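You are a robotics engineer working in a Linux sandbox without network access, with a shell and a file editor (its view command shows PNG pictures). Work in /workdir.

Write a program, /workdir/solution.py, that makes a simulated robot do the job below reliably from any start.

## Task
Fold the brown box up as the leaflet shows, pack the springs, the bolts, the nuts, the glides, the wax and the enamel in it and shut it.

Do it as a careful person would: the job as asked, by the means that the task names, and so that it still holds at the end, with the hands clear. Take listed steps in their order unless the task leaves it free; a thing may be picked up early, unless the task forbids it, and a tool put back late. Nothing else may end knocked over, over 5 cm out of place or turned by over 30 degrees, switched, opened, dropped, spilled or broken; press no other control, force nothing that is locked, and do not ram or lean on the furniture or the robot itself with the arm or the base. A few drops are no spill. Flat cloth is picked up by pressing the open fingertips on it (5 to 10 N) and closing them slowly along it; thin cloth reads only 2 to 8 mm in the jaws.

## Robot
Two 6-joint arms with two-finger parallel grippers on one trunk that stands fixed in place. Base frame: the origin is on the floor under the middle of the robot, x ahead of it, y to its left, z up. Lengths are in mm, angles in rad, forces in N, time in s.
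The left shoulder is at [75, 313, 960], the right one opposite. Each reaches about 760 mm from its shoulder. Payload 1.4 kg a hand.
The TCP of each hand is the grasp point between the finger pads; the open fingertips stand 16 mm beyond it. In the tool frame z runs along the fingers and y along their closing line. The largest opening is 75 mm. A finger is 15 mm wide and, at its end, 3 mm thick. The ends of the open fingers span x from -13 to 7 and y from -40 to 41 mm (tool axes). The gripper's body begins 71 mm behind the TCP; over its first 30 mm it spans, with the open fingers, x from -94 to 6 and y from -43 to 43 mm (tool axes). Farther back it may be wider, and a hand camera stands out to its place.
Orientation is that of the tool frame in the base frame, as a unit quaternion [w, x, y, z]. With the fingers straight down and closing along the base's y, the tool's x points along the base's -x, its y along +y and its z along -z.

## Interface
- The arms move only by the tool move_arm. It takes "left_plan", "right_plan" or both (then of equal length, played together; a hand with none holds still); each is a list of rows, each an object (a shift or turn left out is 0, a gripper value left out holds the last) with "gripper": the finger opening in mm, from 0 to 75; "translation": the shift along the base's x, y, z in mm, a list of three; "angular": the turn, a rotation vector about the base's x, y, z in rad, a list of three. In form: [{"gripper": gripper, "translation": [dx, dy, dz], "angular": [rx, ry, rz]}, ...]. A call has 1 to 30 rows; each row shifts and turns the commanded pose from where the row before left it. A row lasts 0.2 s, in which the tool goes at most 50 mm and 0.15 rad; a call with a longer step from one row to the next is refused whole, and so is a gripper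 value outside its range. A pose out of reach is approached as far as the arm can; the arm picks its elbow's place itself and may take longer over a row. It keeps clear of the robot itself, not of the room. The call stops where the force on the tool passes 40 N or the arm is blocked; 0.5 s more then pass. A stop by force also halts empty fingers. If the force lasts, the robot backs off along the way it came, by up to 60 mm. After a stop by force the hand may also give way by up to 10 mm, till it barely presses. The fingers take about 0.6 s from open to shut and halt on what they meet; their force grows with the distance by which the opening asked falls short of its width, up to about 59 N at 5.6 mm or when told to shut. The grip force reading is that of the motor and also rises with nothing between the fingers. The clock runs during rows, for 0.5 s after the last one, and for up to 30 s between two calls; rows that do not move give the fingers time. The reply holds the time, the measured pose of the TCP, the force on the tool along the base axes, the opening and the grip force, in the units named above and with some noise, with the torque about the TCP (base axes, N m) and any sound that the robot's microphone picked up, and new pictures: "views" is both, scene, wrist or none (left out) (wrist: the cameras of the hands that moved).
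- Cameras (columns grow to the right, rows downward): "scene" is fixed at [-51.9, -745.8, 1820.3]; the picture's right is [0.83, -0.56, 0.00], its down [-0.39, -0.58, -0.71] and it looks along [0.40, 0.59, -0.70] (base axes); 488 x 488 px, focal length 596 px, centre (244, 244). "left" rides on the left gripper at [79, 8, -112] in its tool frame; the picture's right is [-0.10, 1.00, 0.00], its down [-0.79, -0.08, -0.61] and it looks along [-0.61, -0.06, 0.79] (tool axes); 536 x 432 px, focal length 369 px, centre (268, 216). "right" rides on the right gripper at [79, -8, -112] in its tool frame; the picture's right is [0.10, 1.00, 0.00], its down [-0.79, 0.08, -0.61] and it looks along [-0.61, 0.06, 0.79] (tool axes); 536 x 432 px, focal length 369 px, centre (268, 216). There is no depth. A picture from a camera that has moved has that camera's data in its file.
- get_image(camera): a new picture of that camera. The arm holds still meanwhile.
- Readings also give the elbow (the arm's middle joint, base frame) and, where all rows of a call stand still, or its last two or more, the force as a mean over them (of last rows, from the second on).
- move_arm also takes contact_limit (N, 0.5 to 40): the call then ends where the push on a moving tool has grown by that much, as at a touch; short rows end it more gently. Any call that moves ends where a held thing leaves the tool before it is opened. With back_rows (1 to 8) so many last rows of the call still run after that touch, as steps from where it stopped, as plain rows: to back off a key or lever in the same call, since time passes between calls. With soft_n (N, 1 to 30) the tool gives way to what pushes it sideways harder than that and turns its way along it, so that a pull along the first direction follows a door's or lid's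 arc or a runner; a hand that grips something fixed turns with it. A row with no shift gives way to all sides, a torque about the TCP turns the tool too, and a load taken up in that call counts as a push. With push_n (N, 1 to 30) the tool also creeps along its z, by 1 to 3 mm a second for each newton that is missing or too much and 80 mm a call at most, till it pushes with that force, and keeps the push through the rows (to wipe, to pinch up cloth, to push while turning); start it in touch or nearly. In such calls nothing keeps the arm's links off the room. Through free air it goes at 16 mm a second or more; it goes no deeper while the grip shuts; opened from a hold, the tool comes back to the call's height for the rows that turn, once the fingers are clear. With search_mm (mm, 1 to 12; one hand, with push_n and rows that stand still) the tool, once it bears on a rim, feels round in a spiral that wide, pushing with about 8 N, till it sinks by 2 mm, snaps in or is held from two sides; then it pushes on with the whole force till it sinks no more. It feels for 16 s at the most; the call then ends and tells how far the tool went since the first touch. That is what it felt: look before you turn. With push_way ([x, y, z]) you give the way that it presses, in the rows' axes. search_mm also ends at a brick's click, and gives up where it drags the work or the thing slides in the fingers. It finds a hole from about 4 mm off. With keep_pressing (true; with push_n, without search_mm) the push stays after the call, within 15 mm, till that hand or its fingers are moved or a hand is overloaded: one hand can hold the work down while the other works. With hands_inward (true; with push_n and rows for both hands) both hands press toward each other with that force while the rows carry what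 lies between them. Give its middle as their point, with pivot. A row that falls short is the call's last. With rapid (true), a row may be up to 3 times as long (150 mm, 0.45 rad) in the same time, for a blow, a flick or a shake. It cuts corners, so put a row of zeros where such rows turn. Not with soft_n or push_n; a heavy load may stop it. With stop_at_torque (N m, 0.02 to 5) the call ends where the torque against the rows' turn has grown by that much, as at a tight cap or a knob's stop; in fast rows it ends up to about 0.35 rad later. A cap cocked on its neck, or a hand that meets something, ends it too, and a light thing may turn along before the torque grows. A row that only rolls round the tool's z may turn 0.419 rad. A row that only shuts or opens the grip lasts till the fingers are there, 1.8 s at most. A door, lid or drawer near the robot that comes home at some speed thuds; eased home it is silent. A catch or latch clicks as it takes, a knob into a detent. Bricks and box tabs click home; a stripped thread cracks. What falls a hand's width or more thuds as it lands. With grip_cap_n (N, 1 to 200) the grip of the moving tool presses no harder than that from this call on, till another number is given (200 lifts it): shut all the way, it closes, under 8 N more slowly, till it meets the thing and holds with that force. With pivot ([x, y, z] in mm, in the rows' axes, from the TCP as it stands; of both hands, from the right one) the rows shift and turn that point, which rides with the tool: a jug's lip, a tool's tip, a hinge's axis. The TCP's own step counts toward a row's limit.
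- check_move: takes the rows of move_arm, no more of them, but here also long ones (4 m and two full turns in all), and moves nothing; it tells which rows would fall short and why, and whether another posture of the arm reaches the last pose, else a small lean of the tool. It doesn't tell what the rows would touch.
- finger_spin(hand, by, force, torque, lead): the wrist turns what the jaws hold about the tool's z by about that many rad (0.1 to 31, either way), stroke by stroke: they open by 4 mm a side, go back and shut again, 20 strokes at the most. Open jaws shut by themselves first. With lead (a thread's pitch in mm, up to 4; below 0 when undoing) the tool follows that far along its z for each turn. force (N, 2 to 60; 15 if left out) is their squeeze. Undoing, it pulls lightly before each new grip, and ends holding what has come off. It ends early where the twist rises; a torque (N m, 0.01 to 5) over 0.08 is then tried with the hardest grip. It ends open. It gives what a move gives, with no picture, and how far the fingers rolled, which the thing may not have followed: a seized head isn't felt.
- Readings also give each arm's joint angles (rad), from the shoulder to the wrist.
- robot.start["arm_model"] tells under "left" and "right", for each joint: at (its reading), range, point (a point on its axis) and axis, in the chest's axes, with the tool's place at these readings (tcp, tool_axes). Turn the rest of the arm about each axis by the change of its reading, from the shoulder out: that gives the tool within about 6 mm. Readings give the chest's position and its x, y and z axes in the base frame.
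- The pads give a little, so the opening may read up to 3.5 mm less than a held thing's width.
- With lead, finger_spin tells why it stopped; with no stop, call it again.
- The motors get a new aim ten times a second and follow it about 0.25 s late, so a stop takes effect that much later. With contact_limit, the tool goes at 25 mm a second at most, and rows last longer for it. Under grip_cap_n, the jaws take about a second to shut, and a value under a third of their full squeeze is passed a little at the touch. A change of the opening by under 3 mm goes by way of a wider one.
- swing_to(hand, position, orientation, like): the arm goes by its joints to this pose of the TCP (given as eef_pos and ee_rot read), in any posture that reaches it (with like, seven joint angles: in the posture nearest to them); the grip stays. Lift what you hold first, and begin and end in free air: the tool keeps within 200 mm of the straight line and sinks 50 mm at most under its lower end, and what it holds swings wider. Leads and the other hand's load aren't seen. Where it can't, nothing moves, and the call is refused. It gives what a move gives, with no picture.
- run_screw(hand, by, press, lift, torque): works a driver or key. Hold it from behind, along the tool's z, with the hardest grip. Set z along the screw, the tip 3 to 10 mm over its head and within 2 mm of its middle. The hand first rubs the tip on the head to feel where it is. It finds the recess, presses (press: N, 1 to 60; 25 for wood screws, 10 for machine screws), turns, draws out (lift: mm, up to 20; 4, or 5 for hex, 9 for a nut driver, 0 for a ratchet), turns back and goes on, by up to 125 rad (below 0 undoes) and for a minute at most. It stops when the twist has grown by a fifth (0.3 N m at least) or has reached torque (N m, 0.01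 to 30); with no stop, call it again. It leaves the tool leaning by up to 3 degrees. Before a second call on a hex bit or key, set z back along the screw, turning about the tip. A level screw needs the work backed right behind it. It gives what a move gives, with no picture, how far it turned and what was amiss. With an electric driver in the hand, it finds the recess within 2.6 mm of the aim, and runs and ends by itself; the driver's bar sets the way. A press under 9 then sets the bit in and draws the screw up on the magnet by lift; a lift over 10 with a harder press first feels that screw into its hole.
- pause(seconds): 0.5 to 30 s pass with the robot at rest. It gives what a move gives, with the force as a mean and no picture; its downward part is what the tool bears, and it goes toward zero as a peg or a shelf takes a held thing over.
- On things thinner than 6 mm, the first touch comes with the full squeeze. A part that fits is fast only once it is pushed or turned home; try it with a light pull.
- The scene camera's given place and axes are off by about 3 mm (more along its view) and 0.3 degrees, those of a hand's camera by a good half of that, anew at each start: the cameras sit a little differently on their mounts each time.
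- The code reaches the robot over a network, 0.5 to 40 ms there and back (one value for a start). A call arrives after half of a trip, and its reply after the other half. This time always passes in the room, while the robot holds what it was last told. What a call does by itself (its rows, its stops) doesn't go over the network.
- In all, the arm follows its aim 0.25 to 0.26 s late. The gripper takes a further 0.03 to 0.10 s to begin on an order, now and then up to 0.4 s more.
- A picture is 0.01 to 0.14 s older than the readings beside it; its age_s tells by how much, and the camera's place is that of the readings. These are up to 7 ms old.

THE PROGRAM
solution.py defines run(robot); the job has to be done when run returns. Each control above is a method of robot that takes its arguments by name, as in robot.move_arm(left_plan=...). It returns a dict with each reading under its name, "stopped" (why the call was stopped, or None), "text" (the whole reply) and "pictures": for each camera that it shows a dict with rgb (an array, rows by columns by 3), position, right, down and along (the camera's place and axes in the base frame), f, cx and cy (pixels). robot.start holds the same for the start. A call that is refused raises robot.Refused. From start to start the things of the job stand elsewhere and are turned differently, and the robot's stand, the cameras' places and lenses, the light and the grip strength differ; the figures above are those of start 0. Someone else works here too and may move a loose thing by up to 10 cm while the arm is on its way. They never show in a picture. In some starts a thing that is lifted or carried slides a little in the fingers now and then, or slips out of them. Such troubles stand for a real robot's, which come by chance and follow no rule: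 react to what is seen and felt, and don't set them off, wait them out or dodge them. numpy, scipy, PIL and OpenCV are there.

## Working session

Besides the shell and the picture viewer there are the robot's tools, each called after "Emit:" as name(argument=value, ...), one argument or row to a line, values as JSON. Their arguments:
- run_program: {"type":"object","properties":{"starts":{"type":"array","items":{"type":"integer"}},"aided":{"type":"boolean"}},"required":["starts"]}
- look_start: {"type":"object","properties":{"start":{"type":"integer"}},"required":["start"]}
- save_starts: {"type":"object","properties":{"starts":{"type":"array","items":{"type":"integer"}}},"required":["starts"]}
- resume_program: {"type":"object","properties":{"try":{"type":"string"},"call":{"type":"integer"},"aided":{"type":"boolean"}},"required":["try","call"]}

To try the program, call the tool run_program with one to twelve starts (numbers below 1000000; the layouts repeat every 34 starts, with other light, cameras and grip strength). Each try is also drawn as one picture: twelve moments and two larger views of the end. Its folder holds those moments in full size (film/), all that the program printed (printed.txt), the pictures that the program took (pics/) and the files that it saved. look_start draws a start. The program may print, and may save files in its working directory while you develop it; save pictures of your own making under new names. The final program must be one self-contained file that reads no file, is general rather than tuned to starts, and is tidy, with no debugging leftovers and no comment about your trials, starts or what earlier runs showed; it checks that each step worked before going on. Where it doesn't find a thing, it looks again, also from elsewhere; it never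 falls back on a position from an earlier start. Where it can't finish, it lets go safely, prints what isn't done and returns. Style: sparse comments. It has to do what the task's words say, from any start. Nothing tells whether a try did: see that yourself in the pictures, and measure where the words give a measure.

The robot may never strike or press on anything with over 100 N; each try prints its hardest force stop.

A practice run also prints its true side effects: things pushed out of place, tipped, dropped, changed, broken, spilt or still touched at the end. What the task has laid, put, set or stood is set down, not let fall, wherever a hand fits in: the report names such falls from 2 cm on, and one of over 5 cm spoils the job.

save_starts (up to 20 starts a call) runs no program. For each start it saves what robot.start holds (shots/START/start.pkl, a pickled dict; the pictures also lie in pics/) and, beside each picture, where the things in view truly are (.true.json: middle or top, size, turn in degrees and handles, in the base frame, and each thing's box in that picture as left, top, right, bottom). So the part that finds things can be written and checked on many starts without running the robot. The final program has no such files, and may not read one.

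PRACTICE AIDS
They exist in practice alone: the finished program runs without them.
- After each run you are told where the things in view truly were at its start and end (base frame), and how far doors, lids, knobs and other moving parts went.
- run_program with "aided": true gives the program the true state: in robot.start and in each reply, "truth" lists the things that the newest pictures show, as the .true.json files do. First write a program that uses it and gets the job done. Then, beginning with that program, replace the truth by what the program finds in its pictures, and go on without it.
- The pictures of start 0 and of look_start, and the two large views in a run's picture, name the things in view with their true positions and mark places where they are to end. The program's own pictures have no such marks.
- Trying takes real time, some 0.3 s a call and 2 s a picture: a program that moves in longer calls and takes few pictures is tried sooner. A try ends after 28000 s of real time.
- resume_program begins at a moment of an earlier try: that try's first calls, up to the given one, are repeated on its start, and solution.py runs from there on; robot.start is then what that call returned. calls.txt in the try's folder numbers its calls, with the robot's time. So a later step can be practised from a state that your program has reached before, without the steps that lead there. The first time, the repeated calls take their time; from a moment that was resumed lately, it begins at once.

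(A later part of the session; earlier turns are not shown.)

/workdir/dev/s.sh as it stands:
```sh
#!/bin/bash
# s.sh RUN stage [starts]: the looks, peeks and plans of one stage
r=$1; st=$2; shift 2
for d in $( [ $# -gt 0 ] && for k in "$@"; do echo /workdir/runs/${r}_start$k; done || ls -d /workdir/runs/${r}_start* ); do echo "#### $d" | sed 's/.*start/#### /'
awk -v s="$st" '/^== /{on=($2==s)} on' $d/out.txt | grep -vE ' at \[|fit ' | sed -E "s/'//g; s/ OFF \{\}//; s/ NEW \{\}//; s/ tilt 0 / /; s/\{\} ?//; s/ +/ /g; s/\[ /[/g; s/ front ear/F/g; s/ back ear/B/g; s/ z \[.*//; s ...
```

Emit:
run_program(
  starts=[0,3,4,5,7,9,10,12,13,15,16,17],
  aided=true,
)

```text
start 0: the program ran to its end; ended at 1115 s after 387 calls; force stops 1, the hardest at 41 N; side effects: none; picture: runs/056_start0/film.png
truly, at the start (base frame, mm): brown box middle [489.0, 143.0, 752.0], turned -180.0 degrees; springs middle [640.0, 504.0, 757.0], turned -135.0 degrees; brown box inside top [489.0, 142.0, 754.0], turned -180.0 degrees; bolts middle [509.0, 406.0, 761.0], turned -152.0 degrees; nuts middle [353.0, 497.0, 759.0], turned -113.0 degrees; glides middle [635.0, -345.0, 761.0], turned -88.0 degrees; wax middle [580.0, -361.0, 760.0], turned 8.0 degrees; enamel middle [682.0, -265.0, 757.0], turned -92.0 degrees; brown box right front ear middle [361.0, 265.0, 752.0], turned to -0.0 degrees (shut 90.0, open 0.0); brown box inner wall middle [488.0, 326.0, 752.0], turned to 0.0 degrees (shut 90.0, open 0.0); brown box lid flap middle [491.0, -211.0, 752.0], turned to 0.0 degrees (shut 90.0, open 0.0); brown box wall top middle [488.0, 297.0, 752.0], turned to 0.0 degrees (shut 90.0, open 0.0); brown box right lid wing middle [373.0, -102.0, 752.0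], turned to 0.0 degrees (shut 90.0, open 0.0); brown box front wall middle [489.0, 267.0, 752.0], turned to -0.0 degrees (shut 90.0, open 0.0); brown box right side middle [361.0, 143.0, 752.0], turned to 0.0 degrees (shut 90.0, open 0.0)
truly, at the end (base frame, mm): brown box middle [453.0, 167.0, 752.0], turned 177.0 degrees; springs middle [641.0, 504.0, 757.0], turned -135.0 degrees; brown box inside top [453.0, 165.0, 754.0], turned 177.0 degrees; bolts middle [509.0, 406.0, 761.0], turned -152.0 degrees; nuts middle [353.0, 497.0, 758.0], turned -113.0 degrees; glides middle [635.0, -345.0, 761.0], turned -88.0 degrees; wax middle [580.0, -361.0, 760.0], turned 8.0 degrees; enamel middle [682.0, -265.0, 757.0], turned -92.0 degrees; brown box inner wall middle [460.0, 297.0, 814.0], turned to 1.2 degrees (shut 90.0, open 0.0); brown box right front ear middle [383.0, 264.0, 782.0], turned to 89.6 degrees (shut 90.0, open 0.0); brown box wall top middle [460.0, 306.0, 786.0], turned to 70.6 degrees (shut 90.0, open 0.0); brown box front wall middle [459.0, 285.0, 768.0], turned to 35.0 degrees (shut 90.0, open 0.0); brown box right side middle [349.0, 173.0, 779.0], turned to 84.6 degrees (shut 90.0, open 0.0); brown box left front ear middle [535.0, 257.0, 783.0], turned to 87.8 degrees (shut 90.0, open 0.0); brown box lid flap middle [434.0, -187.0, 752.0], turned to 0.0 degrees (shut 90.0, open 0.0)
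truly, parts that move: brown box right front ear turns from 90 (shut) to 0 (open) degrees: -0 at the start, -14.3 to 150.6 on the way, 89.6 at the end; brown box inner wall turns from 90 (shut) to 0 (open) degrees: 0 at the start, -0.3 to 13.3 on the way, 1.2 at the end; brown box lid flap turns from 90 (shut) to 0 (open) degrees: 0 at the start, 0 to 0 on the way, 0 at the end; brown box wall top turns from 90 (shut) to 0 (open) degrees: 0 at the start, 0 to 121.9 on the way, 70.6 at the end; brown box right lid wing turns from 90 (shut) to 0 (open) degrees: 0 at the start, 0 to 0 on the way, 0 at the end; brown box front wall turns from 90 (shut) to 0 (open) degrees: -0 at the start, -0 to 100 on the way, 35 at the end; brown box right side turns from 90 (shut) to 0 (open) degrees: 0 at the start, 0 to 141.6 on the way, 84.6 at the end; brown box left front ear turns from 90 (shut) to 0 (open) degrees: -0 at the start, -2.1 to 147.4 on the way, 87.8 at the end
!! ears the arms would meet !! front the front wall does not lock

start 3: the program ran to its end; ended at 1566 s after 611 calls; force stops 0; side effects: none; picture: runs/056_start3/film.png
truly, at the start (base frame, mm): brown box middle [501.0, 48.0, 752.0], turned 179.0 degrees; springs middle [638.0, 366.0, 759.0], turned -161.0 degrees; brown box inside top [501.0, 47.0, 754.0], turned 179.0 degrees; bolts middle [393.0, 432.0, 755.0], turned 101.0 degrees; nuts middle [313.0, 43.0, 755.0], turned 102.0 degrees; glides middle [352.0, -410.0, 761.0], turned -78.0 degrees; wax middle [434.0, -475.0, 756.0], turned -141.0 degrees; enamel middle [518.0, -392.0, 760.0], turned 175.0 degrees; brown box right lid wing middle [377.0, -194.0, 752.0], turned to 0.0 degrees (shut 90.0, open 0.0);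 brown box lid middle [495.0, -193.0, 752.0], turned to 0.0 degrees (shut 90.0, open 0.0); brown box lid flap middle [492.0, -306.0, 752.0], turned to 0.0 degrees (shut 90.0, open 0.0); brown box right back ear middle [370.0, -71.0, 752.0], turned to 0.0 degrees (shut 90.0, open 0.0); brown box back wall middle [498.0, -75.0, 752.0], turned to -0.0 degrees (shut 90.0, open 0.0); packing board middle [499.0, -33.0, 745.0], turned -91.0 degrees; brown box left lid wing middle [613.0, -199.0, 752.0], turned to 0.0 degrees (shut 90.0, open 0.0); brown box right side middle [373.0, 51.0, 752.0], turned to 0.0 degrees (shut 90.0, open 0.0)
truly, at the end (base frame, mm): brown box middle [477.0, 62.0, 752.0], turned 174.0 degrees; springs middle [638.0, 367.0, 759.0], turned -161.0 degrees; brown box inside top [477.0, 61.0, 754.0], turned 174.0 degrees; bolts middle [393.0, 434.0, 755.0], turned 101.0 degrees; nuts middle [550.0, 337.0, 760.0], turned -148.0 degrees; glides middle [352.0, -409.0, 761.0], turned -78.0 degrees; wax middle [434.0, -477.0, 755.0], turned -140.0 degrees; enamel middle [518.0, -392.0, 760.0], turned 175.0 degrees; brown box lid flap middle [438.0, -290.0, 753.0], turned to 0.0 degrees (shut 90.0, open 0.0); brown box wall top middle [491.0, 191.0, 798.0], turned to 33.0 degrees (shut 90.0, open 0.0); brown box inner wall middle [489.0, 167.0, 810.0], turned to 75.2 degrees (shut 90.0, open 0.0); brown box front wall middle [489.0, 175.0, 774.0], turned to 52.0 degrees (shut 90.0, open 0.0); brown box right lid wing middle [333.0, -168.0, 753.0], turned to 0.0 degrees (shut 90.0, open 0.0); brown box right side middle [373.0, 74.0, 779.0], turned to 84.2 degrees (shut 90.0, open 0.0); brown box lid middle [451.0, -177.0, 752.0], turned to -0.0 degrees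 (shut 90.0, open 0.0)
truly, parts that move: brown box right lid wing turns from 90 (shut) to 0 (open) degrees: 0 at the start, 0 to 0 on the way, 0 at the end; brown box lid turns from 90 (shut) to 0 (open) degrees: 0 at the start, -0.2 to 0 on the way, -0 at the end; brown box lid flap turns from 90 (shut) to 0 (open) degrees: 0 at the start, 0 to 0 on the way, 0 at the end; brown box right back ear turns from 90 (shut) to 0 (open) degrees: 0 at the start, -0.7 to 146.6 on the way, 86.8 at the end; brown box back wall turns from 90 (shut) to 0 (open) degrees: -0 at the start, -0 to 0.5 on the way, 0 at the end; brown box left lid wing turns from 90 (shut) to 0 (open) degrees: 0 at the start, 0 to 0 on the way, 0 at the end; brown box right side turns from 90 (shut) to 0 (open) degrees: 0 at the start, -0.5 to 140.6 on the way, 84.2 at the end; brown box right front ear turns from 90 (shut) to 0 (open) degrees: -0 at the start, -12.3 to 150 on the way, 88.6 at the end
!! front the front wall does not lock

start 4: the program ran to its end; ended at 1487 s after 563 calls; force stops 0; side effects: none; picture: runs/056_start4/film.png
truly, at the start (base frame, mm): brown box middle [410.0, 52.0, 752.0], turned -180.0 degrees; springs middle [469.0, 394.0, 759.0], turned -120.0 degrees; brown box inside top [410.0, 50.0, 754.0], turned -180.0 degrees; bolts middle [253.0, 420.0, 757.0], turned -37.0 degrees; nuts middle [250.0, 254.0, 760.0], turned 14.0 degrees; glides middle [549.0, -411.0, 761.0], turned 41.0 degrees; wax middle [382.0, -504.0, 749.0], turned 65.0 degrees; enamel middle [265.0, -391.0, 760.0], turned 177.0 degrees; brown box right front ear middle [282.0, 174.0, 752.0], turned to -0.0 degrees (shut 90.0, open 0.0); brown box right side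 middle [282.0, 52.0, 752.0], turned to 0.0 degrees (shut 90.0, open 0.0); brown box front wall middle [410.0, 175.0, 752.0], turned to -0.0 degrees (shut 90.0, open 0.0); brown box wall top middle [410.0, 205.0, 752.0], turned to -0.0 degrees (shut 90.0, open 0.0); brown box inner wall middle [410.0, 234.0, 752.0], turned to 0.0 degrees (shut 90.0, open 0.0); packing board middle [410.0, -30.0, 745.0], turned -90.0 degrees; brown box right back ear middle [282.0, -71.0, 752.0], turned to 0.0 degrees (shut 90.0, open 0.0); brown box lid flap middle [410.0, -303.0, 752.0], turned to 0.0 degrees (shut 90.0, open 0.0)
truly, at the end (base frame, mm): brown box middle [429.0, 46.0, 752.0], turned 177.0 degrees; springs middle [469.0, 394.0, 759.0], turned -120.0 degrees; brown box inside top [428.0, 44.0, 754.0], turned 177.0 degrees; bolts middle [253.0, 421.0, 757.0], turned -36.0 degrees; nuts middle [250.0, 254.0, 760.0], turned 13.0 degrees; glides middle [549.0, -411.0, 761.0], turned 41.0 degrees; wax middle [382.0, -504.0, 749.0], turned 65.0 degrees; brown box lid flap middle [410.0, -308.0, 753.0], turned to 0.0 degrees (shut 90.0, open 0.0); brown box wall top middle [435.0, 175.0, 798.0], turned to 32.6 degrees (shut 90.0, open 0.0); brown box right front ear middle [359.0, 145.0, 782.0], turned to 85.8 degrees (shut 90.0, open 0.0); brown box inner wall middle [434.0, 151.0, 809.0], turned to 77.7 degrees (shut 90.0, open 0.0); brown box right lid wing middle [298.0, -192.0, 753.0], turned to 0.0 degrees (shut 90.0, open 0.0); brown box front wall middle [434.0, 159.0, 774.0], turned to 52.3 degrees (shut 90.0, open 0.0); brown box lid middle [416.0, -195.0, 753.0], turned to -0.0 degrees (shut 90.0, open 0.0); brown box left front ear middle [509.0, 137.0, 783.0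], turned to 86.5 degrees (shut 90.0, open 0.0); brown box right side middle [325.0, 51.0, 779.0], turned to 84.9 degrees (shut 90.0, open 0.0)
truly, parts that move: brown box right front ear turns from 90 (shut) to 0 (open) degrees: -0 at the start, -14.4 to 143.9 on the way, 85.8 at the end; brown box right side turns from 90 (shut) to 0 (open) degrees: 0 at the start, 0 to 141.6 on the way, 84.9 at the end; brown box front wall turns from 90 (shut) to 0 (open) degrees: -0 at the start, -0 to 92 on the way, 52.3 at the end; brown box wall top turns from 90 (shut) to 0 (open) degrees: -0 at the start, -1.1 to 60.2 on the way, 32.6 at the end; brown box inner wall turns from 90 (shut) to 0 (open) degrees: 0 at the start, 0 to 131.9 on the way, 77.7 at the end; brown box right back ear turns from 90 (shut) to 0 (open) degrees: 0 at the start, -14.4 to 148.9 on the way, 87.8 at the end; brown box lid flap turns from 90 (shut) to 0 (open) degrees: 0 at the start, 0 to 0 on the way, 0 at the end; brown box right lid wing turns from 90 (shut) to 0 (open) degrees: 0 at the start, 0 to 0 on the way, 0 at the end
!! front the front wall does not lock

start 5: the program ran to its end; ended at 2100 s after 797 calls; force stops 1, the hardest at 43 N; side effects: none; picture: runs/056_start5/film.png
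truly, at the start (base frame, mm): brown box middle [448.0, 120.0, 752.0], turned 179.0 degrees; springs middle [564.0, 471.0, 758.0], turned 59.0 degrees; brown box inside top [448.0, 118.0, 754.0], turned 179.0 degrees; bolts middle [439.0, 493.0, 756.0], turned -153.0 degrees; nuts middle [305.0, 469.0, 760.0], turned 158.0 degrees; glides middle [621.0, -261.0, 758.0], turned 49.0 degrees; wax middle [437.0, -403.0, 756.0], turned 175.0 degrees; enamel middle [293.0, -344.0, 760.0], turned 86.0 degrees; brown box right front ear middle [322.0, 245.0, 752.0], turned to -0.0 degrees (shut 90.0, open 0.0); brown box right side middle [319.0, 122.0, 752.0], turned to 0.0 degrees (shut 90.0, open 0.0); brown box front wall middle [450.0, 243.0, 752.0], turned to -0.0 degrees (shut 90.0, open 0.0); brown box wall top middle [450.0, 273.0, 752.0], turned to 0.0 degrees (shut 90.0, open 0.0); brown box inner wall middle [451.0, 302.0, 752.0], turned to 0.0 degrees (shut 90.0, open 0.0); brown box right back ear middle [317.0, 0.0, 752.0], turned to 0.0 degrees (shut 90.0, open 0.0); packing board middle [446.0, 38.0, 745.0], turned -91.0 degrees; brown box lid flap middle [441.0, -235.0, 752.0], turned to 0.0 degrees (shut 90.0, open 0.0)
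truly, at the end (base frame, mm): brown box wall top middle [456.0, 224.0, 806.0], turned to 81.1 degrees (shut 90.0, open 0.0); brown box front wall middle [456.0, 227.0, 779.0], turned to 89.5 degrees (shut 90.0, open 0.0); brown box inner wall middle [456.0, 220.0, 780.0], turned to 98.1 degrees (shut 90.0, open 0.0); brown box lid flap middle [456.0, 215.0, 777.0], turned to 85.5 degrees (shut 90.0, open 0.0); brown box right side middle [354.0, 130.0, 779.0], turned to 89.6 degrees (shut 90.0, open 0.0); brown box right lid wing middle [359.0, 126.0, 781.0], turned to 89.9 degrees (shut 90.0, open 0.0); brown box lid middle [456.0, 123.0, 802.0], turned to 94.3 degrees (shut 90.0, open 0.0)
truly, parts that move: brown box right front ear turns from 90 (shut) to 0 (open) degrees: -0 at the start, -3.6 to 147 on the way, 89.6 at the end; brown box right side turns from 90 (shut) to 0 (open) degrees: 0 at the start, 0 to 136.4 on the way, 89.6 at the end; brown box front wall turns from 90 (shut) to 0 (open) degrees: -0 at the start, -0 to 93.5 on the way, 89.5 at the end; brown box wall top turns from 90 (shut) to 0 (open) degrees: 0 at the start, -1 to 94.4 on the way, 81.1 at the end; brown box inner wall turns from 90 (shut) to 0 (open) degrees: 0 at the start, -0.6 to 110.5 on the way, 98.1 at the end; brown box right back ear turns from 90 (shut) to 0 (open) degrees: 0 at the start, -3.6 to 143.3 on the way, 90 at the end; brown box lid flap turns from 90 (shut) to 0 (open) degrees: 0 at the start, 0 to 124.2 on the way, 85.5 at the end; brown box right lid wing turns from 90 (shut) to 0 (open) degrees: 0 at the start, 0 to 151.2 on the way, 89.9 at the end

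start 7: the program ran to its end; ended at 1426 s after 554 calls; force stops 0; side effects: none; picture: runs/056_start7/film.png
truly, at the start (base frame, mm): brown box middle [360.0, 38.0, 752.0], turned -180.0 degrees; springs middle [524.0, 380.0, 759.0], turned -98.0 degrees; brown box inside top [360.0, 36.0, 754.0], turned -180.0 degrees; bolts middle [369.0, 407.0, 756.0], turned 153.0 degrees; nuts middle [183.0, 248.0, 759.0], turned -155.0 degrees; glides middle [287.0, -369.0, 761.0], turned -173.0 degrees; wax middle [242.0, -497.0, 749.0], turned -29.0 degrees; enamel middle [356.0, -434.0, 760.0], turned -13.0 degrees; brown box back wall middle [360.0, -86.0, 752.0], turned to -0.0 degrees (shut 90.0, open 0.0); brown box lid middle [361.0, -204.0, 752.0], turned to 0.0 degrees (shut 90.0, open 0.0); brown box right back ear middle [232.0, -86.0, 752.0], turned to 0.0 degrees (shut 90.0, open 0.0); brown box right lid wing middle [243.0, -208.0, 752.0], turned to 0.0 degrees (shut 90.0, open 0.0); packing board middle [360.0, -44.0, 745.0], turned -90.0 degrees; brown box lid flap middle [362.0, -317.0, 752.0], turned to 0.0 degrees (shut 90.0, open 0.0); brown box left lid wing middle [479.0, -206.0, 752.0], turned to 0.0 degrees (shut 90.0, open 0.0); brown box right side middle [231.0, 37.0, 752.0], turned to 0.0 degrees (shut 90.0, open 0.0)
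truly, at the end (base frame, mm): brown box middle [371.0, 37.0, 752.0], turned 180.0 degrees; springs middle [524.0, 380.0, 759.0], turned -98.0 degrees; brown box inside top [371.0, 36.0, 754.0], turned 180.0 degrees; bolts middle [369.0, 409.0, 756.0], turned 154.0 degrees; nuts middle [180.0, 248.0, 758.0], turned -158.0 degrees; glides middle [287.0, -369.0, 761.0], turned -173.0 degrees; wax middle [242.0, -497.0, 749.0], turned -29.0 degrees; enamel middle [356.0, -434.0, 760.0], turned -13.0 degrees; brown box lid flap middle [370.0, -318.0, 753.0], turned to 0.0 degrees (shut 90.0, open 0.0); brown box wall top middle [372.0, 167.0, 798.0], turned to 31.7 degrees (shut 90.0, open 0.0); brown box inner wall middle [372.0, 142.0, 810.0], turned to 75.6 degrees (shut 90.0, open 0.0); brown box front wall middle [372.0, 150.0, 774.0], turned to 52.5 degrees (shut 90.0, open 0.0); brown box right front ear middle [296.0, 132.0, 782.0], turned to 87.1 degrees (shut 90.0, open 0.0); brown box right lid wing middle [253.0, -207.0, 753.0], turned to 0.0 degrees (shut 90.0, open 0.0); brown box lid middle [371.0, -204.0, 753.0], turned to -0.2 degrees (shut 90.0, open 0.0); brown box left lid wing middle [489.0, -208.0, 753.0], turned to -0.0 degrees (shut 90.0, open 0.0)
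truly, parts that move: brown box back wall turns from 90 (shut) to 0 (open) degrees: -0 at the start, -0 to 0.3 on the way, 0.2 at the end; brown box lid turns from 90 (shut) to 0 (open) degrees: 0 at the start, -0.2 to 0 on the way, -0.2 at the end; brown box right back ear turns from 90 (shut) to 0 (open) degrees: 0 at the start, -11.8 to 145.4 on the way, 86 at the end; brown box right lid wing turns from 90 (shut) to 0 (open) degrees: 0 at the start, 0 to 0 on the way, 0 at the end; brown box lid flap turns from 90 (shut) to 0 (open) degrees: 0 at the start, 0 to 0 on the way, 0 at the end; brown box left lid wing turns from 90 (shut) to 0 (open) degrees: 0 at the start, 0 to 0 on the way, -0 at the end; brown box right side turns from 90 (shut) to 0 (open) degrees: 0 at the start, 0 to 140.3 on the way, 84 at the end; brown box inner wall turns from 90 (shut) to 0 (open) degrees: 0 at the start, 0 to 127.4 on the way, 75.6 at the end
!! front the front wall does not lock

start 9: the program ran to its end; ended at 1730 s after 706 calls; force stops 0; side effects: none; picture: runs/056_start9/film.png
truly, at the start (base frame, mm): brown box middle [510.0, 47.0, 752.0], turned -180.0 degrees; springs middle [648.0, 335.0, 759.0], turned -41.0 degrees; brown box inside top [510.0, 46.0, 754.0], turned -180.0 degrees; bolts middle [365.0, 267.0, 761.0], turned -21.0 degrees; nuts middle [492.0, 395.0, 760.0], turned 104.0 degrees; glides middle [619.0, -457.0, 761.0], turned -139.0 degrees; wax middle [475.0, -371.0, 760.0], turned -54.0 degrees; enamel middle [329.0, -279.0, 755.0], turned 14.0 degrees; brown box right lid wing middle [394.0, -198.0, 752.0], turned to 0.0 degrees (shut 90.0, open 0.0); brown box right back ear middle [383.0, -76.0, 752.0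], turned to 0.0 degrees (shut 90.0, open 0.0); brown box lid middle [512.0, -194.0, 752.0], turned to 0.0 degrees (shut 90.0, open 0.0); brown box back wall middle [511.0, -76.0, 752.0], turned to -0.0 degrees (shut 90.0, open 0.0); brown box lid flap middle [513.0, -307.0, 752.0], turned to 0.0 degrees (shut 90.0, open 0.0); packing board middle [511.0, -34.0, 745.0], turned -90.0 degrees; brown box right side middle [382.0, 46.0, 752.0], turned to 0.0 degrees (shut 90.0, open 0.0); brown box left lid wing middle [630.0, -196.0, 752.0], turned to 0.0 degrees (shut 90.0, open 0.0)
truly, at the end (base frame, mm): brown box middle [480.0, 68.0, 752.0], turned -179.0 degrees; springs middle [649.0, 335.0, 759.0], turned -41.0 degrees; brown box inside top [480.0, 66.0, 754.0], turned -179.0 degrees; bolts middle [522.0, 334.0, 761.0], turned -90.0 degrees; nuts middle [493.0, 395.0, 760.0], turned 104.0 degrees; glides middle [620.0, -457.0, 761.0], turned -139.0 degrees; wax middle [476.0, -370.0, 760.0], turned -54.0 degrees; enamel middle [485.0, -183.0, 763.0], turned 85.0 degrees; brown box wall top middle [477.0, 197.0, 798.0], turned to 32.2 degrees (shut 90.0, open 0.0); brown box right front ear middle [402.0, 160.0, 782.0], turned to 88.2 degrees (shut 90.0, open 0.0); brown box lid flap middle [488.0, -287.0, 752.0], turned to 0.0 degrees (shut 90.0, open 0.0); brown box inner wall middle [477.0, 172.0, 810.0], turned to 75.6 degrees (shut 90.0, open 0.0); brown box front wall middle [477.0, 180.0, 774.0], turned to 52.7 degrees (shut 90.0, open 0.0); brown box right lid wing middle [368.0, -180.0, 753.0], turned to 0.0 degrees (shut 90.0, open 0.0); brown box left front ear middle [554.0, 165.0, 783.0], turned to 86.1 degrees (shut 90.0, open 0.0); brown box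 right side middle [375.0, 65.0, 779.0], turned to 83.0 degrees (shut 90.0, open 0.0)
truly, parts that move: brown box right lid wing turns from 90 (shut) to 0 (open) degrees: 0 at the start, 0 to 0 on the way, 0 at the end; brown box right back ear turns from 90 (shut) to 0 (open) degrees: 0 at the start, -8.4 to 146.4 on the way, 86.8 at the end; brown box lid turns from 90 (shut) to 0 (open) degrees: 0 at the start, -0.1 to 0 on the way, 0 at the end; brown box back wall turns from 90 (shut) to 0 (open) degrees: -0 at the start, -0 to 1.1 on the way, 0 at the end; brown box lid flap turns from 90 (shut) to 0 (open) degrees: 0 at the start, 0 to 0 on the way, 0 at the end; brown box right side turns from 90 (shut) to 0 (open) degrees: 0 at the start, 0 to 138.7 on the way, 83 at the end; brown box left lid wing turns from 90 (shut) to 0 (open) degrees: 0 at the start, 0 to 0 on the way, 0 at the end; brown box right front ear turns from 90 (shut) to 0 (open) degrees: -0 at the start, -8.4 to 148.8 on the way, 88.2 at the end
!! front the front wall does not lock

start 10: the program ran to its end; ended at 2118 s after 800 calls; force stops 0; side effects: none; picture: runs/056_start10/film.png
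truly, at the start (base frame, mm): brown box middle [410.0, 52.0, 752.0], turned -180.0 degrees; springs middle [599.0, 329.0, 756.0], turned -173.0 degrees; brown box inside top [410.0, 50.0, 754.0], turned -180.0 degrees; bolts middle [245.0, 420.0, 756.0], turned -142.0 degrees; nuts middle [469.0, 301.0, 760.0], turned -115.0 degrees; glides middle [576.0, -339.0, 761.0], turned 64.0 degrees; wax middle [535.0, -467.0, 758.0], turned 179.0 degrees; enamel middle [337.0, -443.0, 760.0], turned -54.0 degrees; brown box right front ear middle [282.0, 174.0, 752.0], turned to -0.0 degrees (shut 90.0, open 0.0); brown box right side middle [282.0, 52.0, 752.0], turned to 0.0 degrees (shut 90.0, open 0.0); brown box front wall middle [410.0, 175.0, 752.0], turned to -0.0 degrees (shut 90.0, open 0.0); brown box wall top middle [410.0, 205.0, 752.0], turned to 0.0 degrees (shut 90.0, open 0.0); brown box inner wall middle [410.0, 234.0, 752.0], turned to 0.0 degrees (shut 90.0, open 0.0); brown box lid flap middle [410.0, -303.0, 752.0], turned to 0.0 degrees (shut 90.0, open 0.0); packing board middle [410.0, -30.0, 745.0], turned -90.0 degrees; brown box right back ear middle [282.0, -71.0, 752.0], turned to 0.0 degrees (shut 90.0, open 0.0)
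truly, at the end (base frame, mm): brown box wall top middle [420.0, 141.0, 805.0], turned to 93.9 degrees (shut 90.0, open 0.0); brown box front wall middle [420.0, 144.0, 779.0], turned to 89.5 degrees (shut 90.0, open 0.0); brown box inner wall middle [420.0, 137.0, 779.0], turned to 85.3 degrees (shut 90.0, open 0.0); brown box lid flap middle [420.0, 132.0, 777.0], turned to 85.5 degrees (shut 90.0, open 0.0); brown box right side middle [320.0, 45.0, 779.0], turned to 89.7 degrees (shut 90.0, open 0.0); brown box right lid wing middle [324.0, 41.0, 781.0], turned to 88.1 degrees (shut 90.0, open 0.0); brown box lid middle [422.0, 40.0, 802.0], turned to 94.3 degrees (shut 90.0, open 0.0)
truly, parts that move: brown box right front ear turns from 90 (shut) to 0 (open) degrees: -0 at the start, -11.7 to 146.4 on the way, 89.6 at the end; brown box right side turns from 90 (shut) to 0 (open) degrees: 0 at the start, 0 to 140.3 on the way, 89.7 at the end; brown box front wall turns from 90 (shut) to 0 (open) degrees: -0 at the start, -0 to 92.6 on the way, 89.5 at the end; brown box wall top turns from 90 (shut) to 0 (open) degrees: 0 at the start, 0 to 96.5 on the way, 93.9 at the end; brown box inner wall turns from 90 (shut) to 0 (open) degrees: 0 at the start, 0 to 110.9 on the way, 85.3 at the end; brown box lid flap turns from 90 (shut) to 0 (open) degrees: 0 at the start, 0 to 130.9 on the way, 85.5 at the end; brown box right back ear turns from 90 (shut) to 0 (open) degrees: 0 at the start, -11.7 to 145.2 on the way, 90 at the end; brown box right lid wing turns from 90 (shut) to 0 (open) degrees: 0 at the start, 0 to 155.4 on the way, 88.1 at the end

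start 12: the program ran to its end; ended at 1480 s after 554 calls; force stops 0; side effects: none; picture: runs/056_start12/film.png
truly, at the start (base frame, mm): brown box middle [503.0, 51.0, 752.0], turned -180.0 degrees; springs middle [451.0, 367.0, 759.0], turned 10.0 degrees; brown box inside top [503.0, 49.0, 754.0], turned -180.0 degrees; bolts middle [613.0, 410.0, 758.0], turned 166.0 degrees; nuts middle [352.0, 413.0, 757.0], turned -15.0 degrees; glides middle [401.0, -392.0, 761.0], turned 67.0 degrees; wax middle [515.0, -474.0, 756.0], turned 64.0 degrees; enamel middle [410.0, -473.0, 756.0], turned -135.0 degrees; brown box right front ear middle [374.0, 173.0, 752.0], turned to -0.0 degrees (shut 90.0, open 0.0); brown box right side middle [375.0, 50.0, 752.0], turned to 0.0 degrees (shut 90.0, open 0.0); brown box front wall middle [502.0, 174.0, 752.0], turned to -0.0 degrees (shut 90.0, open 0.0); brown box wall top middle [502.0, 204.0, 752.0], turned to 0.0 degrees (shut 90.0, open 0.0); brown box inner wall middle [502.0, 234.0, 752.0], turned to 0.0 degrees (shut 90.0, open 0.0); brown box right back ear middle [375.0, -72.0, 752.0], turned to 0.0 degrees (shut 90.0, open 0.0); brown box lid flap middle [505.0, -304.0, 752.0], turned to 0.0 degrees (shut 90.0, open 0.0); brown box right lid wing middle [386.0, -194.0, 752.0], turned to 0.0 degrees (shut 90.0, open 0.0)
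truly, at the end (base frame, mm): brown box middle [485.0, 74.0, 752.0], turned 175.0 degrees; springs middle [452.0, 368.0, 759.0], turned 10.0 degrees; brown box inside top [485.0, 73.0, 754.0], turned 175.0 degrees; bolts middle [614.0, 414.0, 757.0], turned 171.0 degrees; nuts middle [353.0, 416.0, 755.0], turned -7.0 degrees; glides middle [401.0, -391.0, 761.0], turned 67.0 degrees; wax middle [515.0, -476.0, 755.0], turned 62.0 degrees; enamel middle [411.0, -474.0, 755.0], turned -136.0 degrees; brown box right front ear middle [418.0, 175.0, 783.0], turned to 87.4 degrees (shut 90.0, open 0.0); brown box lid flap middle [453.0, -279.0, 753.0], turned to 0.0 degrees (shut 90.0, open 0.0); brown box wall top middle [497.0, 202.0, 799.0], turned to 29.6 degrees (shut 90.0, open 0.0); brown box inner wall middle [495.0, 178.0, 810.0], turned to 77.7 degrees (shut 90.0, open 0.0); brown box front wall middle [496.0, 186.0, 774.0], turned to 53.3 degrees (shut 90.0, open 0.0); brown box right lid wing middle [346.0, -159.0, 753.0], turned to 0.0 degrees (shut 90.0, open 0.0); brown box right side middle [380.0, 84.0, 779.0], turned to 80.7 degrees (shut 90.0, open 0.0); brown box lid middle [463.0, -166.0, 753.0], turned to -0.2 degrees (shut 90.0, open 0.0)
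truly, parts that move: brown box right front ear turns from 90 (shut) to 0 (open) degrees: -0 at the start, -1.5 to 150.1 on the way, 87.4 at the end; brown box right side turns from 90 (shut) to 0 (open) degrees: 0 at the start, 0 to 135.1 on the way, 80.7 at the end; brown box front wall turns from 90 (shut) to 0 (open) degrees: -0 at the start, -0 to 94.2 on the way, 53.3 at the end; brown box wall top turns from 90 (shut) to 0 (open) degrees: 0 at the start, -1.4 to 66.3 on the way, 29.6 at the end; brown box inner wall turns from 90 (shut) to 0 (open) degrees: 0 at the start, -1 to 130.4 on the way, 77.7 at the end; brown box right back ear turns from 90 (shut) to 0 (open) degrees: 0 at the start, -1.5 to 146.2 on the way, 86.5 at the end; brown box lid flap turns from 90 (shut) to 0 (open) degrees: 0 at the start, 0 to 0 on the way, 0 at the end; brown box right lid wing turns from 90 (shut) to 0 (open) degrees: 0 at the start, 0 to 0 on the way, 0 at the end
!! front the front wall does not lock

start 13: the program ran to its end; ended at 1641 s after 649 calls; force stops 1, the hardest at 41 N; side effects: none; picture: runs/056_start13/film.png
truly, at the start (base frame, mm): brown box middle [460.0, 102.0, 752.0], turned -180.0 degrees; springs middle [530.0, 480.0, 755.0], turned 61.0 degrees; brown box inside top [460.0, 100.0, 754.0], turned -180.0 degrees; bolts middle [401.0, 467.0, 757.0], turned 119.0 degrees; nuts middle [293.0, 324.0, 760.0], turned -147.0 degrees; glides middle [490.0, -369.0, 761.0], turned 28.0 degrees; wax middle [374.0, -441.0, 749.0], turned 167.0 degrees; enamel middle [276.0, -154.0, 755.0], turned 131.0 degrees; brown box right front ear middle [332.0, 224.0, 752.0], turned to -0.0 degrees (shut 90.0, open 0.0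); brown box right side middle [332.0, 102.0, 752.0], turned to 0.0 degrees (shut 90.0, open 0.0); brown box lid flap middle [460.0, -253.0, 752.0], turned to 0.0 degrees (shut 90.0, open 0.0); brown box front wall middle [460.0, 225.0, 752.0], turned to -0.0 degrees (shut 90.0, open 0.0); brown box right back ear middle [332.0, -21.0, 752.0], turned to 0.0 degrees (shut 90.0, open 0.0); brown box wall top middle [460.0, 255.0, 752.0], turned to -0.0 degrees (shut 90.0, open 0.0); brown box inner wall middle [460.0, 284.0, 752.0], turned to 0.0 degrees (shut 90.0, open 0.0); brown box right lid wing middle [342.0, -143.0, 752.0], turned to 0.0 degrees (shut 90.0, open 0.0)
truly, at the end (base frame, mm): brown box middle [429.0, 105.0, 752.0], turned -180.0 degrees; springs middle [530.0, 481.0, 755.0], turned 61.0 degrees; brown box inside top [429.0, 103.0, 754.0], turned -180.0 degrees; bolts middle [401.0, 468.0, 757.0], turned 118.0 degrees; nuts middle [293.0, 324.0, 760.0], turned -147.0 degrees; glides middle [490.0, -369.0, 761.0], turned 28.0 degrees; wax middle [374.0, -441.0, 749.0], turned 167.0 degrees; enamel middle [428.0, -148.0, 764.0], turned -83.0 degrees; brown box inner wall middle [428.0, 241.0, 795.0], turned to 12.6 degrees (shut 90.0, open 0.0); brown box wall top middle [428.0, 252.0, 768.0], turned to 89.7 degrees (shut 90.0, open 0.0); brown box right front ear middle [347.0, 199.0, 787.0], turned to 86.7 degrees (shut 90.0, open 0.0); brown box lid flap middle [432.0, -250.0, 752.0], turned to 0.0 degrees (shut 90.0, open 0.0); brown box front wall middle [428.0, 227.0, 758.0], turned to 12.8 degrees (shut 90.0, open 0.0); brown box right lid wing middle [313.0, -141.0, 753.0], turned to 0.0 degrees (shut 90.0, open 0.0); brown box left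 front ear middle [511.0, 200.0, 787.0], turned to 86.6 degrees (shut 90.0, open 0.0); brown box right side middle [320.0, 104.0, 778.0], turned to 72.6 degrees (shut 90.0, open 0.0)
truly, parts that move: brown box right front ear turns from 90 (shut) to 0 (open) degrees: -0 at the start, -9.7 to 145.5 on the way, 86.7 at the end; brown box right side turns from 90 (shut) to 0 (open) degrees: 0 at the start, 0 to 139.3 on the way, 72.6 at the end; brown box lid flap turns from 90 (shut) to 0 (open) degrees: 0 at the start, 0 to 0 on the way, 0 at the end; brown box front wall turns from 90 (shut) to 0 (open) degrees: -0 at the start, -0.1 to 92.8 on the way, 12.8 at the end; brown box right back ear turns from 90 (shut) to 0 (open) degrees: 0 at the start, -6.8 to 148.1 on the way, 87.4 at the end; brown box wall top turns from 90 (shut) to 0 (open) degrees: -0 at the start, -1.5 to 149.7 on the way, 89.7 at the end; brown box inner wall turns from 90 (shut) to 0 (open) degrees: 0 at the start, -1.1 to 29.3 on the way, 12.6 at the end; brown box right lid wing turns from 90 (shut) to 0 (open) degrees: 0 at the start, 0 to 0 on the way, 0 at the end
!! front the front wall does not lock

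start 15: the program ran to its end; ended at 1450 s after 564 calls; force stops 0; side effects: none; picture: runs/056_start15/film.png
truly, at the start (base frame, mm): brown box middle [460.0, 102.0, 752.0], turned -180.0 degrees; springs middle [540.0, 434.0, 759.0], turned 36.0 degrees; brown box inside top [460.0, 100.0, 754.0], turned -180.0 degrees; bolts middle [296.0, 444.0, 761.0], turned -61.0 degrees; nuts middle [329.0, 301.0, 760.0], turned -177.0 degrees; glides middle [628.0, -268.0, 761.0], turned -26.0 degrees; wax middle [503.0, -344.0, 760.0], turned -153.0 degrees; enamel middle [278.0, -272.0, 755.0], turned -176.0 degrees; brown box right front ear middle [332.0, 224.0, 752.0], turned to -0.0 degrees (shut 90.0, open 0.0); brown box right side middle [332.0, 102.0, 752.0], turned to 0.0 degrees (shut 90.0, open 0.0); brown box front wall middle [460.0, 225.0, 752.0], turned to -0.0 degrees (shut 90.0, open 0.0); brown box wall top middle [460.0, 255.0, 752.0], turned to -0.0 degrees (shut 90.0, open 0.0); brown box inner wall middle [460.0, 284.0, 752.0], turned to 0.0 degrees (shut 90.0, open 0.0); brown box right back ear middle [332.0, -21.0, 752.0], turned to 0.0 degrees (shut 90.0, open 0.0); packing board middle [460.0, 20.0, 745.0], turned -90.0 degrees; brown box left front ear middle [588.0, 224.0, 752.0], turned to -0.0 degrees (shut 90.0, open 0.0)
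truly, at the end (base frame, mm): brown box middle [467.0, 98.0, 752.0], turned 179.0 degrees; springs middle [540.0, 434.0, 759.0], turned 36.0 degrees; brown box inside top [467.0, 96.0, 754.0], turned 179.0 degrees; bolts middle [296.0, 444.0, 761.0], turned -61.0 degrees; nuts middle [329.0, 301.0, 760.0], turned -177.0 degrees; glides middle [628.0, -268.0, 761.0], turned -26.0 degrees; wax middle [503.0, -344.0, 760.0], turned -153.0 degrees; enamel middle [277.0, -272.0, 755.0], turned -175.0 degrees; brown box right front ear middle [393.0, 193.0, 783.0], turned to 88.4 degrees (shut 90.0, open 0.0); brown box wall top middle [469.0, 227.0, 798.0], turned to 27.5 degrees (shut 90.0, open 0.0); brown box lid flap middle [460.0, -257.0, 753.0], turned to 0.0 degrees (shut 90.0, open 0.0); brown box inner wall middle [469.0, 203.0, 812.0], turned to 75.9 degrees (shut 90.0, open 0.0); brown box front wall middle [469.0, 210.0, 774.0], turned to 53.2 degrees (shut 90.0, open 0.0); brown box right lid wing middle [345.0, -145.0, 753.0], turned to 0.0 degrees (shut 90.0, open 0.0); brown box right side middle [362.0, 100.0, 779.0], turned to 81.8 degrees (shut 90.0, open 0.0); brown box left front ear middle [545.0, 191.0, 782.0], turned to 88.1 degrees (shut 90.0, open 0.0)
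truly, parts that move: brown box right front ear turns from 90 (shut) to 0 (open) degrees: -0 at the start, -4.6 to 149.6 on the way, 88.4 at the end; brown box right side turns from 90 (shut) to 0 (open) degrees: 0 at the start, 0 to 136.9 on the way, 81.8 at the end; brown box front wall turns from 90 (shut) to 0 (open) degrees: -0 at the start, -0 to 93.8 on the way, 53.2 at the end; brown box wall top turns from 90 (shut) to 0 (open) degrees: -0 at the start, -1 to 75.4 on the way, 27.5 at the end; brown box inner wall turns from 90 (shut) to 0 (open) degrees: 0 at the start, 0 to 126.5 on the way, 75.9 at the end; brown box right back ear turns from 90 (shut) to 0 (open) degrees: 0 at the start, -4.6 to 143.2 on the way, 84.7 at the end; brown box left front ear turns from 90 (shut) to 0 (open) degrees: -0 at the start, -7.8 to 148.1 on the way, 88.1 at the end; brown box lid flap turns from 90 (shut) to 0 (open) degrees: 0 at the start, 0 to 0 on the way, 0 at the end
!! front the front wall does not lock

start 16: the program ran to its end; ended at 1610 s after 643 calls; force stops 5, the hardest at 47 N; side effects: none; picture: runs/056_start16/film.png
truly, at the start (base frame, mm): brown box middle [410.0, 52.0, 752.0], turned -180.0 degrees; springs middle [384.0, 416.0, 755.0], turned 6.0 degrees; brown box inside top [410.0, 50.0, 754.0], turned -180.0 degrees; bolts middle [283.0, 342.0, 761.0], turned -69.0 degrees; nuts middle [542.0, 397.0, 760.0], turned -100.0 degrees; glides middle [514.0, -391.0, 761.0], turned 158.0 degrees; wax middle [258.0, -485.0, 749.0], turned -131.0 degrees; enamel middle [232.0, -373.0, 757.0], turned -51.0 degrees; brown box right lid wing middle [292.0, -193.0, 752.0], turned to 0.0 degrees (shut 90.0, open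 0.0); brown box right back ear middle [282.0, -71.0, 752.0], turned to 0.0 degrees (shut 90.0, open 0.0); brown box lid middle [410.0, -190.0, 752.0], turned to 0.0 degrees (shut 90.0, open 0.0); brown box back wall middle [410.0, -72.0, 752.0], turned to -0.0 degrees (shut 90.0, open 0.0); brown box right side middle [282.0, 52.0, 752.0], turned to 0.0 degrees (shut 90.0, open 0.0); packing board middle [410.0, -30.0, 745.0], turned -90.0 degrees; brown box right front ear middle [282.0, 174.0, 752.0], turned to -0.0 degrees (shut 90.0, open 0.0); brown box lid flap middle [410.0, -303.0, 752.0], turned to 0.0 degrees (shut 90.0, open 0.0)
truly, at the end (base frame, mm): brown box middle [408.0, 54.0, 752.0], turned 179.0 degrees; springs middle [384.0, 417.0, 755.0], turned 5.0 degrees; brown box inside top [408.0, 52.0, 754.0], turned 179.0 degrees; bolts middle [283.0, 342.0, 761.0], turned -69.0 degrees; nuts middle [542.0, 397.0, 760.0], turned -100.0 degrees; glides middle [514.0, -391.0, 761.0], turned 158.0 degrees; wax middle [258.0, -485.0, 749.0], turned -131.0 degrees; enamel middle [231.0, -373.0, 757.0], turned -51.0 degrees; brown box lid flap middle [403.0, -301.0, 752.0], turned to 0.0 degrees (shut 90.0, open 0.0); brown box wall top middle [410.0, 183.0, 798.0], turned to 26.6 degrees (shut 90.0, open 0.0); brown box inner wall middle [410.0, 161.0, 815.0], turned to 70.4 degrees (shut 90.0, open 0.0); brown box right front ear middle [335.0, 147.0, 781.0], turned to 92.8 degrees (shut 90.0, open 0.0); brown box front wall middle [410.0, 167.0, 774.0], turned to 52.7 degrees (shut 90.0, open 0.0); brown box right lid wing middle [286.0, -189.0, 753.0], turned to 0.0 degrees (shut 90.0, open 0.0); brown box lid middle [404.0, -187.0, 753.0], turned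 to -0.0 degrees (shut 90.0, open 0.0); brown box right side middle [305.0, 55.0, 779.0], turned to 86.2 degrees (shut 90.0, open 0.0)
truly, parts that move: brown box right lid wing turns from 90 (shut) to 0 (open) degrees: 0 at the start, 0 to 0 on the way, 0 at the end; brown box right back ear turns from 90 (shut) to 0 (open) degrees: 0 at the start, -21.9 to 145.1 on the way, 86 at the end; brown box lid turns from 90 (shut) to 0 (open) degrees: 0 at the start, -0.2 to 0 on the way, -0 at the end; brown box back wall turns from 90 (shut) to 0 (open) degrees: -0 at the start, -0 to 0.2 on the way, 0 at the end; brown box right side turns from 90 (shut) to 0 (open) degrees: 0 at the start, 0 to 144.2 on the way, 86.2 at the end; brown box right front ear turns from 90 (shut) to 0 (open) degrees: -0 at the start, -21.9 to 155.5 on the way, 92.8 at the end; brown box lid flap turns from 90 (shut) to 0 (open) degrees: 0 at the start, 0 to 0 on the way, 0 at the end; brown box inner wall turns from 90 (shut) to 0 (open) degrees: 0 at the start, 0 to 118.2 on the way, 70.4 at the end
!! front the front wall does not lock

start 17: the program ran to its end; ended at 2508 s after 973 calls; force stops 1, the hardest at 50 N; side effects: none; picture: runs/056_start17/film.png
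truly, at the start (base frame, mm): brown box middle [360.0, 152.0, 752.0], turned -180.0 degrees; springs middle [542.0, 449.0, 757.0], turned 46.0 degrees; brown box inside top [360.0, 150.0, 754.0], turned -180.0 degrees; bolts middle [335.0, 532.0, 755.0], turned -101.0 degrees; nuts middle [397.0, 519.0, 756.0], turned -64.0 degrees; glides middle [202.0, -244.0, 761.0], turned -145.0 degrees; wax middle [380.0, -296.0, 760.0], turned -117.0 degrees; enamel middle [410.0, -394.0, 749.0], turned -58.0 degrees; brown box front wall middle [360.0, 275.0, 752.0], turned to -0.0 degrees (shut 90.0, open 0.0); brown box right lid wing middle [242.0, -93.0, 752.0], turned to 0.0 degrees (shut 90.0, open 0.0); brown box wall top middle [360.0, 305.0, 752.0], turned to 0.0 degrees (shut 90.0, open 0.0); brown box inner wall middle [360.0, 334.0, 752.0], turned to 0.0 degrees (shut 90.0, open 0.0); brown box lid middle [360.0, -90.0, 752.0], turned to 0.0 degrees (shut 90.0, open 0.0); brown box right back ear middle [232.0, 29.0, 752.0], turned to 0.0 degrees (shut 90.0, open 0.0); brown box right front ear middle [232.0, 274.0, 752.0], turned to -0.0 degrees (shut 90.0, open 0.0); brown box back wall middle [360.0, 28.0, 752.0], turned to -0.0 degrees (shut 90.0, open 0.0)
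truly, at the end (base frame, mm): brown box wall top middle [363.0, 236.0, 805.0], turned to 91.0 degrees (shut 90.0, open 0.0); brown box front wall middle [363.0, 239.0, 779.0], turned to 89.5 degrees (shut 90.0, open 0.0); brown box lid flap middle [363.0, 228.0, 790.0], turned to 90.9 degrees (shut 90.0, open 0.0); brown box inner wall middle [363.0, 232.0, 779.0], turned to 88.2 degrees (shut 90.0, open 0.0); brown box right lid wing middle [270.0, 139.0, 788.0], turned to 96.4 degrees (shut 90.0, open 0.0); brown box right side middle [263.0, 140.0, 779.0], turned to 89.3 degrees (shut 90.0, open 0.0); brown box lid middle [365.0, 136.0, 809.0], turned to 88.7 degrees (shut 90.0, open 0.0); brown box left lid wing middle [482.0, 142.0, 815.0], turned to -15.8 degrees (shut 90.0, open 0.0); brown box left side middle [467.0, 144.0, 779.0], turned to 89.2 degrees (shut 90.0, open 0.0)
truly, parts that move: brown box front wall turns from 90 (shut) to 0 (open) degrees: -0 at the start, -0 to 90.7 on the way, 89.5 at the end; brown box right lid wing turns from 90 (shut) to 0 (open) degrees: 0 at the start, 0 to 168 on the way, 96.4 at the end; brown box wall top turns from 90 (shut) to 0 (open) degrees: 0 at the start, -1.2 to 97.2 on the way, 91 at the end; brown box inner wall turns from 90 (shut) to 0 (open) degrees: 0 at the start, -0.8 to 110.9 on the way, 88.2 at the end; brown box lid turns from 90 (shut) to 0 (open) degrees: 0 at the start, -1.7 to 90.8 on the way, 88.7 at the end; brown box right back ear turns from 90 (shut) to 0 (open) degrees: 0 at the start, -1.1 to 143.5 on the way, 89.6 at the end; brown box right front ear turns from 90 (shut) to 0 (open) degrees: -0 at the start, -9.1 to 143.3 on the way, 89.6 at the end; brown box back wall turns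 from 90 (shut) to 0 (open) degrees: -0 at the start, -0.1 to 91.1 on the way, 89.2 at the end
!! wings the far wing does not stay up
```

```bash
cd /workdir/dev; grep -h '^==' ../runs/056_start{5,4}/out.txt; W=200 ./s.sh 056 front 4 5 7 | head -70
```

```text
== sides 23 111 cpu 39 05:30:19
== ears 139 409 cpu 81 05:40:34
== front 245 750 cpu 109 05:49:48
== fill 387 1058 cpu 132 05:57:50
== springs 387
== bolts 415
== nuts 443
== glides 470
== wax 503
== enamel 530
== springs 559
== bolts 559
== nuts 559
== glides 559
== wax 559
== enamel 559
== wings 559 1416 cpu 182 06:05:37
== lid 742 1926 cpu 242 06:19:34
== end 797 2100 cpu 254 06:24:23
== sides 47 201 cpu 45 05:32:10
== ears 157 515 cpu 101 05:43:08
== front 251 832 cpu 134 05:51:23
== end 563 1487 cpu 207 06:11:16
#### 4
== front 251 832 cpu 134 05:51:23
 plan front left room 15.0 place 0
257 look 179 0.84 err [2.5 0.7] -0.5 
268 look 148 0.81 err [2.6 1.2] -0.4 {front: 11/9.5 s12}
 plan roll left room 14.9
275 look 165 0.84 err [2.8 0.4] -0.6 
 STOP stopped in row 3 (left hand): the held thing left the tool; the comman []
326 look 154 0.92 err [2.3 -1.5] 0.3 {top: 60/33.7 s0, inner: 57/72.0 s0, front: 47/52.5 s16} OFF {farF: 81/86.9} NEW {farF: 86.9}
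 plan roll left room 13.3
333 look 140 0.65 err [1.8 -0.2] 0.1 OFF {top: 56/33.6, inner: 53/71.9, farF: 83/86.9}
 STOP stopped in row 9 (left hand): the held thing left the tool; the comman []
374 look 149 0.75 err [2.6 0.3] -0.2 {top: 59/33.5 s0, inner: 59/74.1 s0, front: 48/52.5 s8} OFF {nearF: 90/85.8, farF: 84/89.5}
 plan roll left room 13.7
381 look 150 0.67 err [3.2 0.2] -0.2 OFF {top: 56/33.5, inner: 56/74.1, nearF: 90/85.8, nearB: 84/88.1, farB: 86/90.5}
418 look 158 0.79 err [2.3 -2 ] 0.7 {top: 63/32.9 s0, inner: 60/77.0 s0, front: 46/52.5 s12} OFF {nearF: 90/85.8, nearB: 84/88.0, farF: 84/89.5}
 plan roll left room 15.0
425 look 156 0.78 err [2.4 0.4] -0.5 OFF {top: 57/32.8, inner: 55/77.0, nearF: 90/85.8}
462 look 159 0.89 err [2.6 0.4] 0.4 {top: 60/32.8 s0, inner: 58/77.6 s0, front: 48/52.5 s13} OFF {nearB: 83/88.0} NEW {nearF: 89.5}
 plan roll left room 15.0
470 look 144 0.75 err [2.6 0.7] 0.3 OFF {top: 55/32.8, inner: 56/77.6, nearF: 90/85.8, nearB: 83/88.0} NEW {nearF: 85.8}
 STOP stopped in row 11 (left hand): the held thing left the tool; the comma []
511 look 158 0.89 err [1.9 -1 ] 0.5 {top: 61/33.0 s0, inner: 58/77.8 s0, front: 48/52.5 s13} OFF {nearF: 90/85.8}
 plan roll left room 15.0
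518 look 152 0.75 err [2.5 0.2] 0.5 OFF {top: 56/33.0, inner: 56/77.8, nearF: 90/85.8, nearB: 83/87.9, farF: 82/86.7}
 STOP stopped in row 8 (left hand): the held thing left the tool; the comman []
557 look 149 0.87 err [2.9 -0.3] 0.0 {top: 61/32.6 s0, inner: 59/77.8 s0, front: 48/52.5 s15} OFF {nearF: 90/85.8, nearB: 82/87.8, farF: 81/86.5}
!! front the front wall does not lock
563 peek end {near: 84.9, far: 82.2, front: 52.3, top: 32.6, inner: 77.7, back: 0.0, lid: -0.0, flap: 0.0, near wing: 0.0, far wing: 0.0, nearF: 85.8, nearB: 87.8, farF: 86.5, farB: 90.2}
#### 5
== front 245 750 cpu 109 05:49:48
 plan front left room 15.0 place 0
253 look 197 0.70 err [1.1 0.7] -0.1 OFF {nearB: 81/85.3}
263 look 155 0.67 err [1.1 1.1] -0.1 NEW {front: 4.0}
274 look 153 0.65 err [1.5 1.4] -0.1 {front: 14/12.9 s10} OFF {nearB: 80/85.2}
 plan roll left room 15.0
283 look 184 0.78 err [1.3 1.3] -0.0 OFF {nearB: 78/85.2}
 STOP stopped in row 4 (left hand): the force on the tool passed its limit a []
front: a hand was stopped
329 look 242 0.88 err [1.3 0.9] 0.3 {top: 41/51.9 s0, inner: 38/23.9 s0, front: 53/53.4 s17} NEW {farF: 84.9}
 plan roll left room 14.9
336 look 154 0.85 err [1.5 1.2] 0.1 OFF {top: 41/51.9, inner: 36/23.9}
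371 look 139 0.83 err [2.1 0.6] 0.0 {top: 84/76.9 s0, inner: 94/102.1 s0, front: 89/89.6 s11} OFF {near: 80/88.6, nearB: 81/85.1, farF: 83/89.6} NEW {near: 88.6, far: 88.6, farF: 89.6}
 HEARD 373 heard click, click
#### 7
== front 238 774 cpu 140 05:50:13
 plan front left room 14.9 place 0
244 look 179 0.85 err [2 0.1] -0.9 
256 look 144 0.86 err [2.7 1.8] -0.7 {front: 11/9.3 s11}
 plan roll left room 14.0
263 look 197 0.84 err [2.1 1 ] -0.9 
311 look 133 0.70 err [2.7 -1.5] -0.7 {top: 58/36.3 s0, inner: 56/71.8 s0, front: 48/52.5 s10}
 plan roll left room 12.7
318 look 132 0.76 err [0.7 -0.2] -0.9 OFF {top: 54/36.3, inner: 53/71.7}
 STOP stopped in row 5 (left hand): the held thing left the tool; the comman []
357 look 119 0.86 err [2.1 -1 ] -0.7 {top: 60/31.5 s0, inner: 59/74.1 s0, front: 46/52.5 s10}
 plan roll left room 15.0
364 look 155 0.83 err [0.5 0.4] -0.8 OFF {top: 52/31.5, inner: 54/74.1, nearF: 92/87.1}
399 look 139 0.92 err [2.4 -0.9] -0.2 {top: 60/31.4 s0, inner: 57/75.4 s0, front: 46/52.5 s15} OFF {nearF: 92/87.1} NEW {far: 85.7}
 plan roll left room 13.5
406 look 129 0.72 err [1.3 -0.5] -0.4 OFF {top: 56/31.4, inner: 53/75.4, nearF: 93/87.1} NEW {far: 81.7}
 STOP stopped in row 3 (left hand): the held thing left the tool; the comman []
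 STOP stopped in row 3 (left hand): the held thing left the tool; the comman []
448 look 128 0.75 err [2.6 -1.4] -0.4 {top: 61/31.7 s0, inner: 64/75.4 s0, front: 46/52.5 s12} OFF {nearF: 93/87.1}
 plan roll left room 14.4
455 look 123 0.64 err [1.4 0 ] -0.3 OFF {top: 61/31.7, inner: 64/75.4, nearF: 93/87.1, farB: 83/87.0}
 STOP stopped in row 3 (left hand): the held thing left the tool; the comman []
 STOP stopped in row 8 (left hand): the held thing left the tool; the comman []
496 look 131 0.78 err [2.1 -0.8] -0.7 {top: 58/31.4 s0, inner: 60/75.6 s0, front: 47/52.5 s10} OFF {nearF: 93/87.1, farB: 83/86.9}
 plan roll left room 14.6
```

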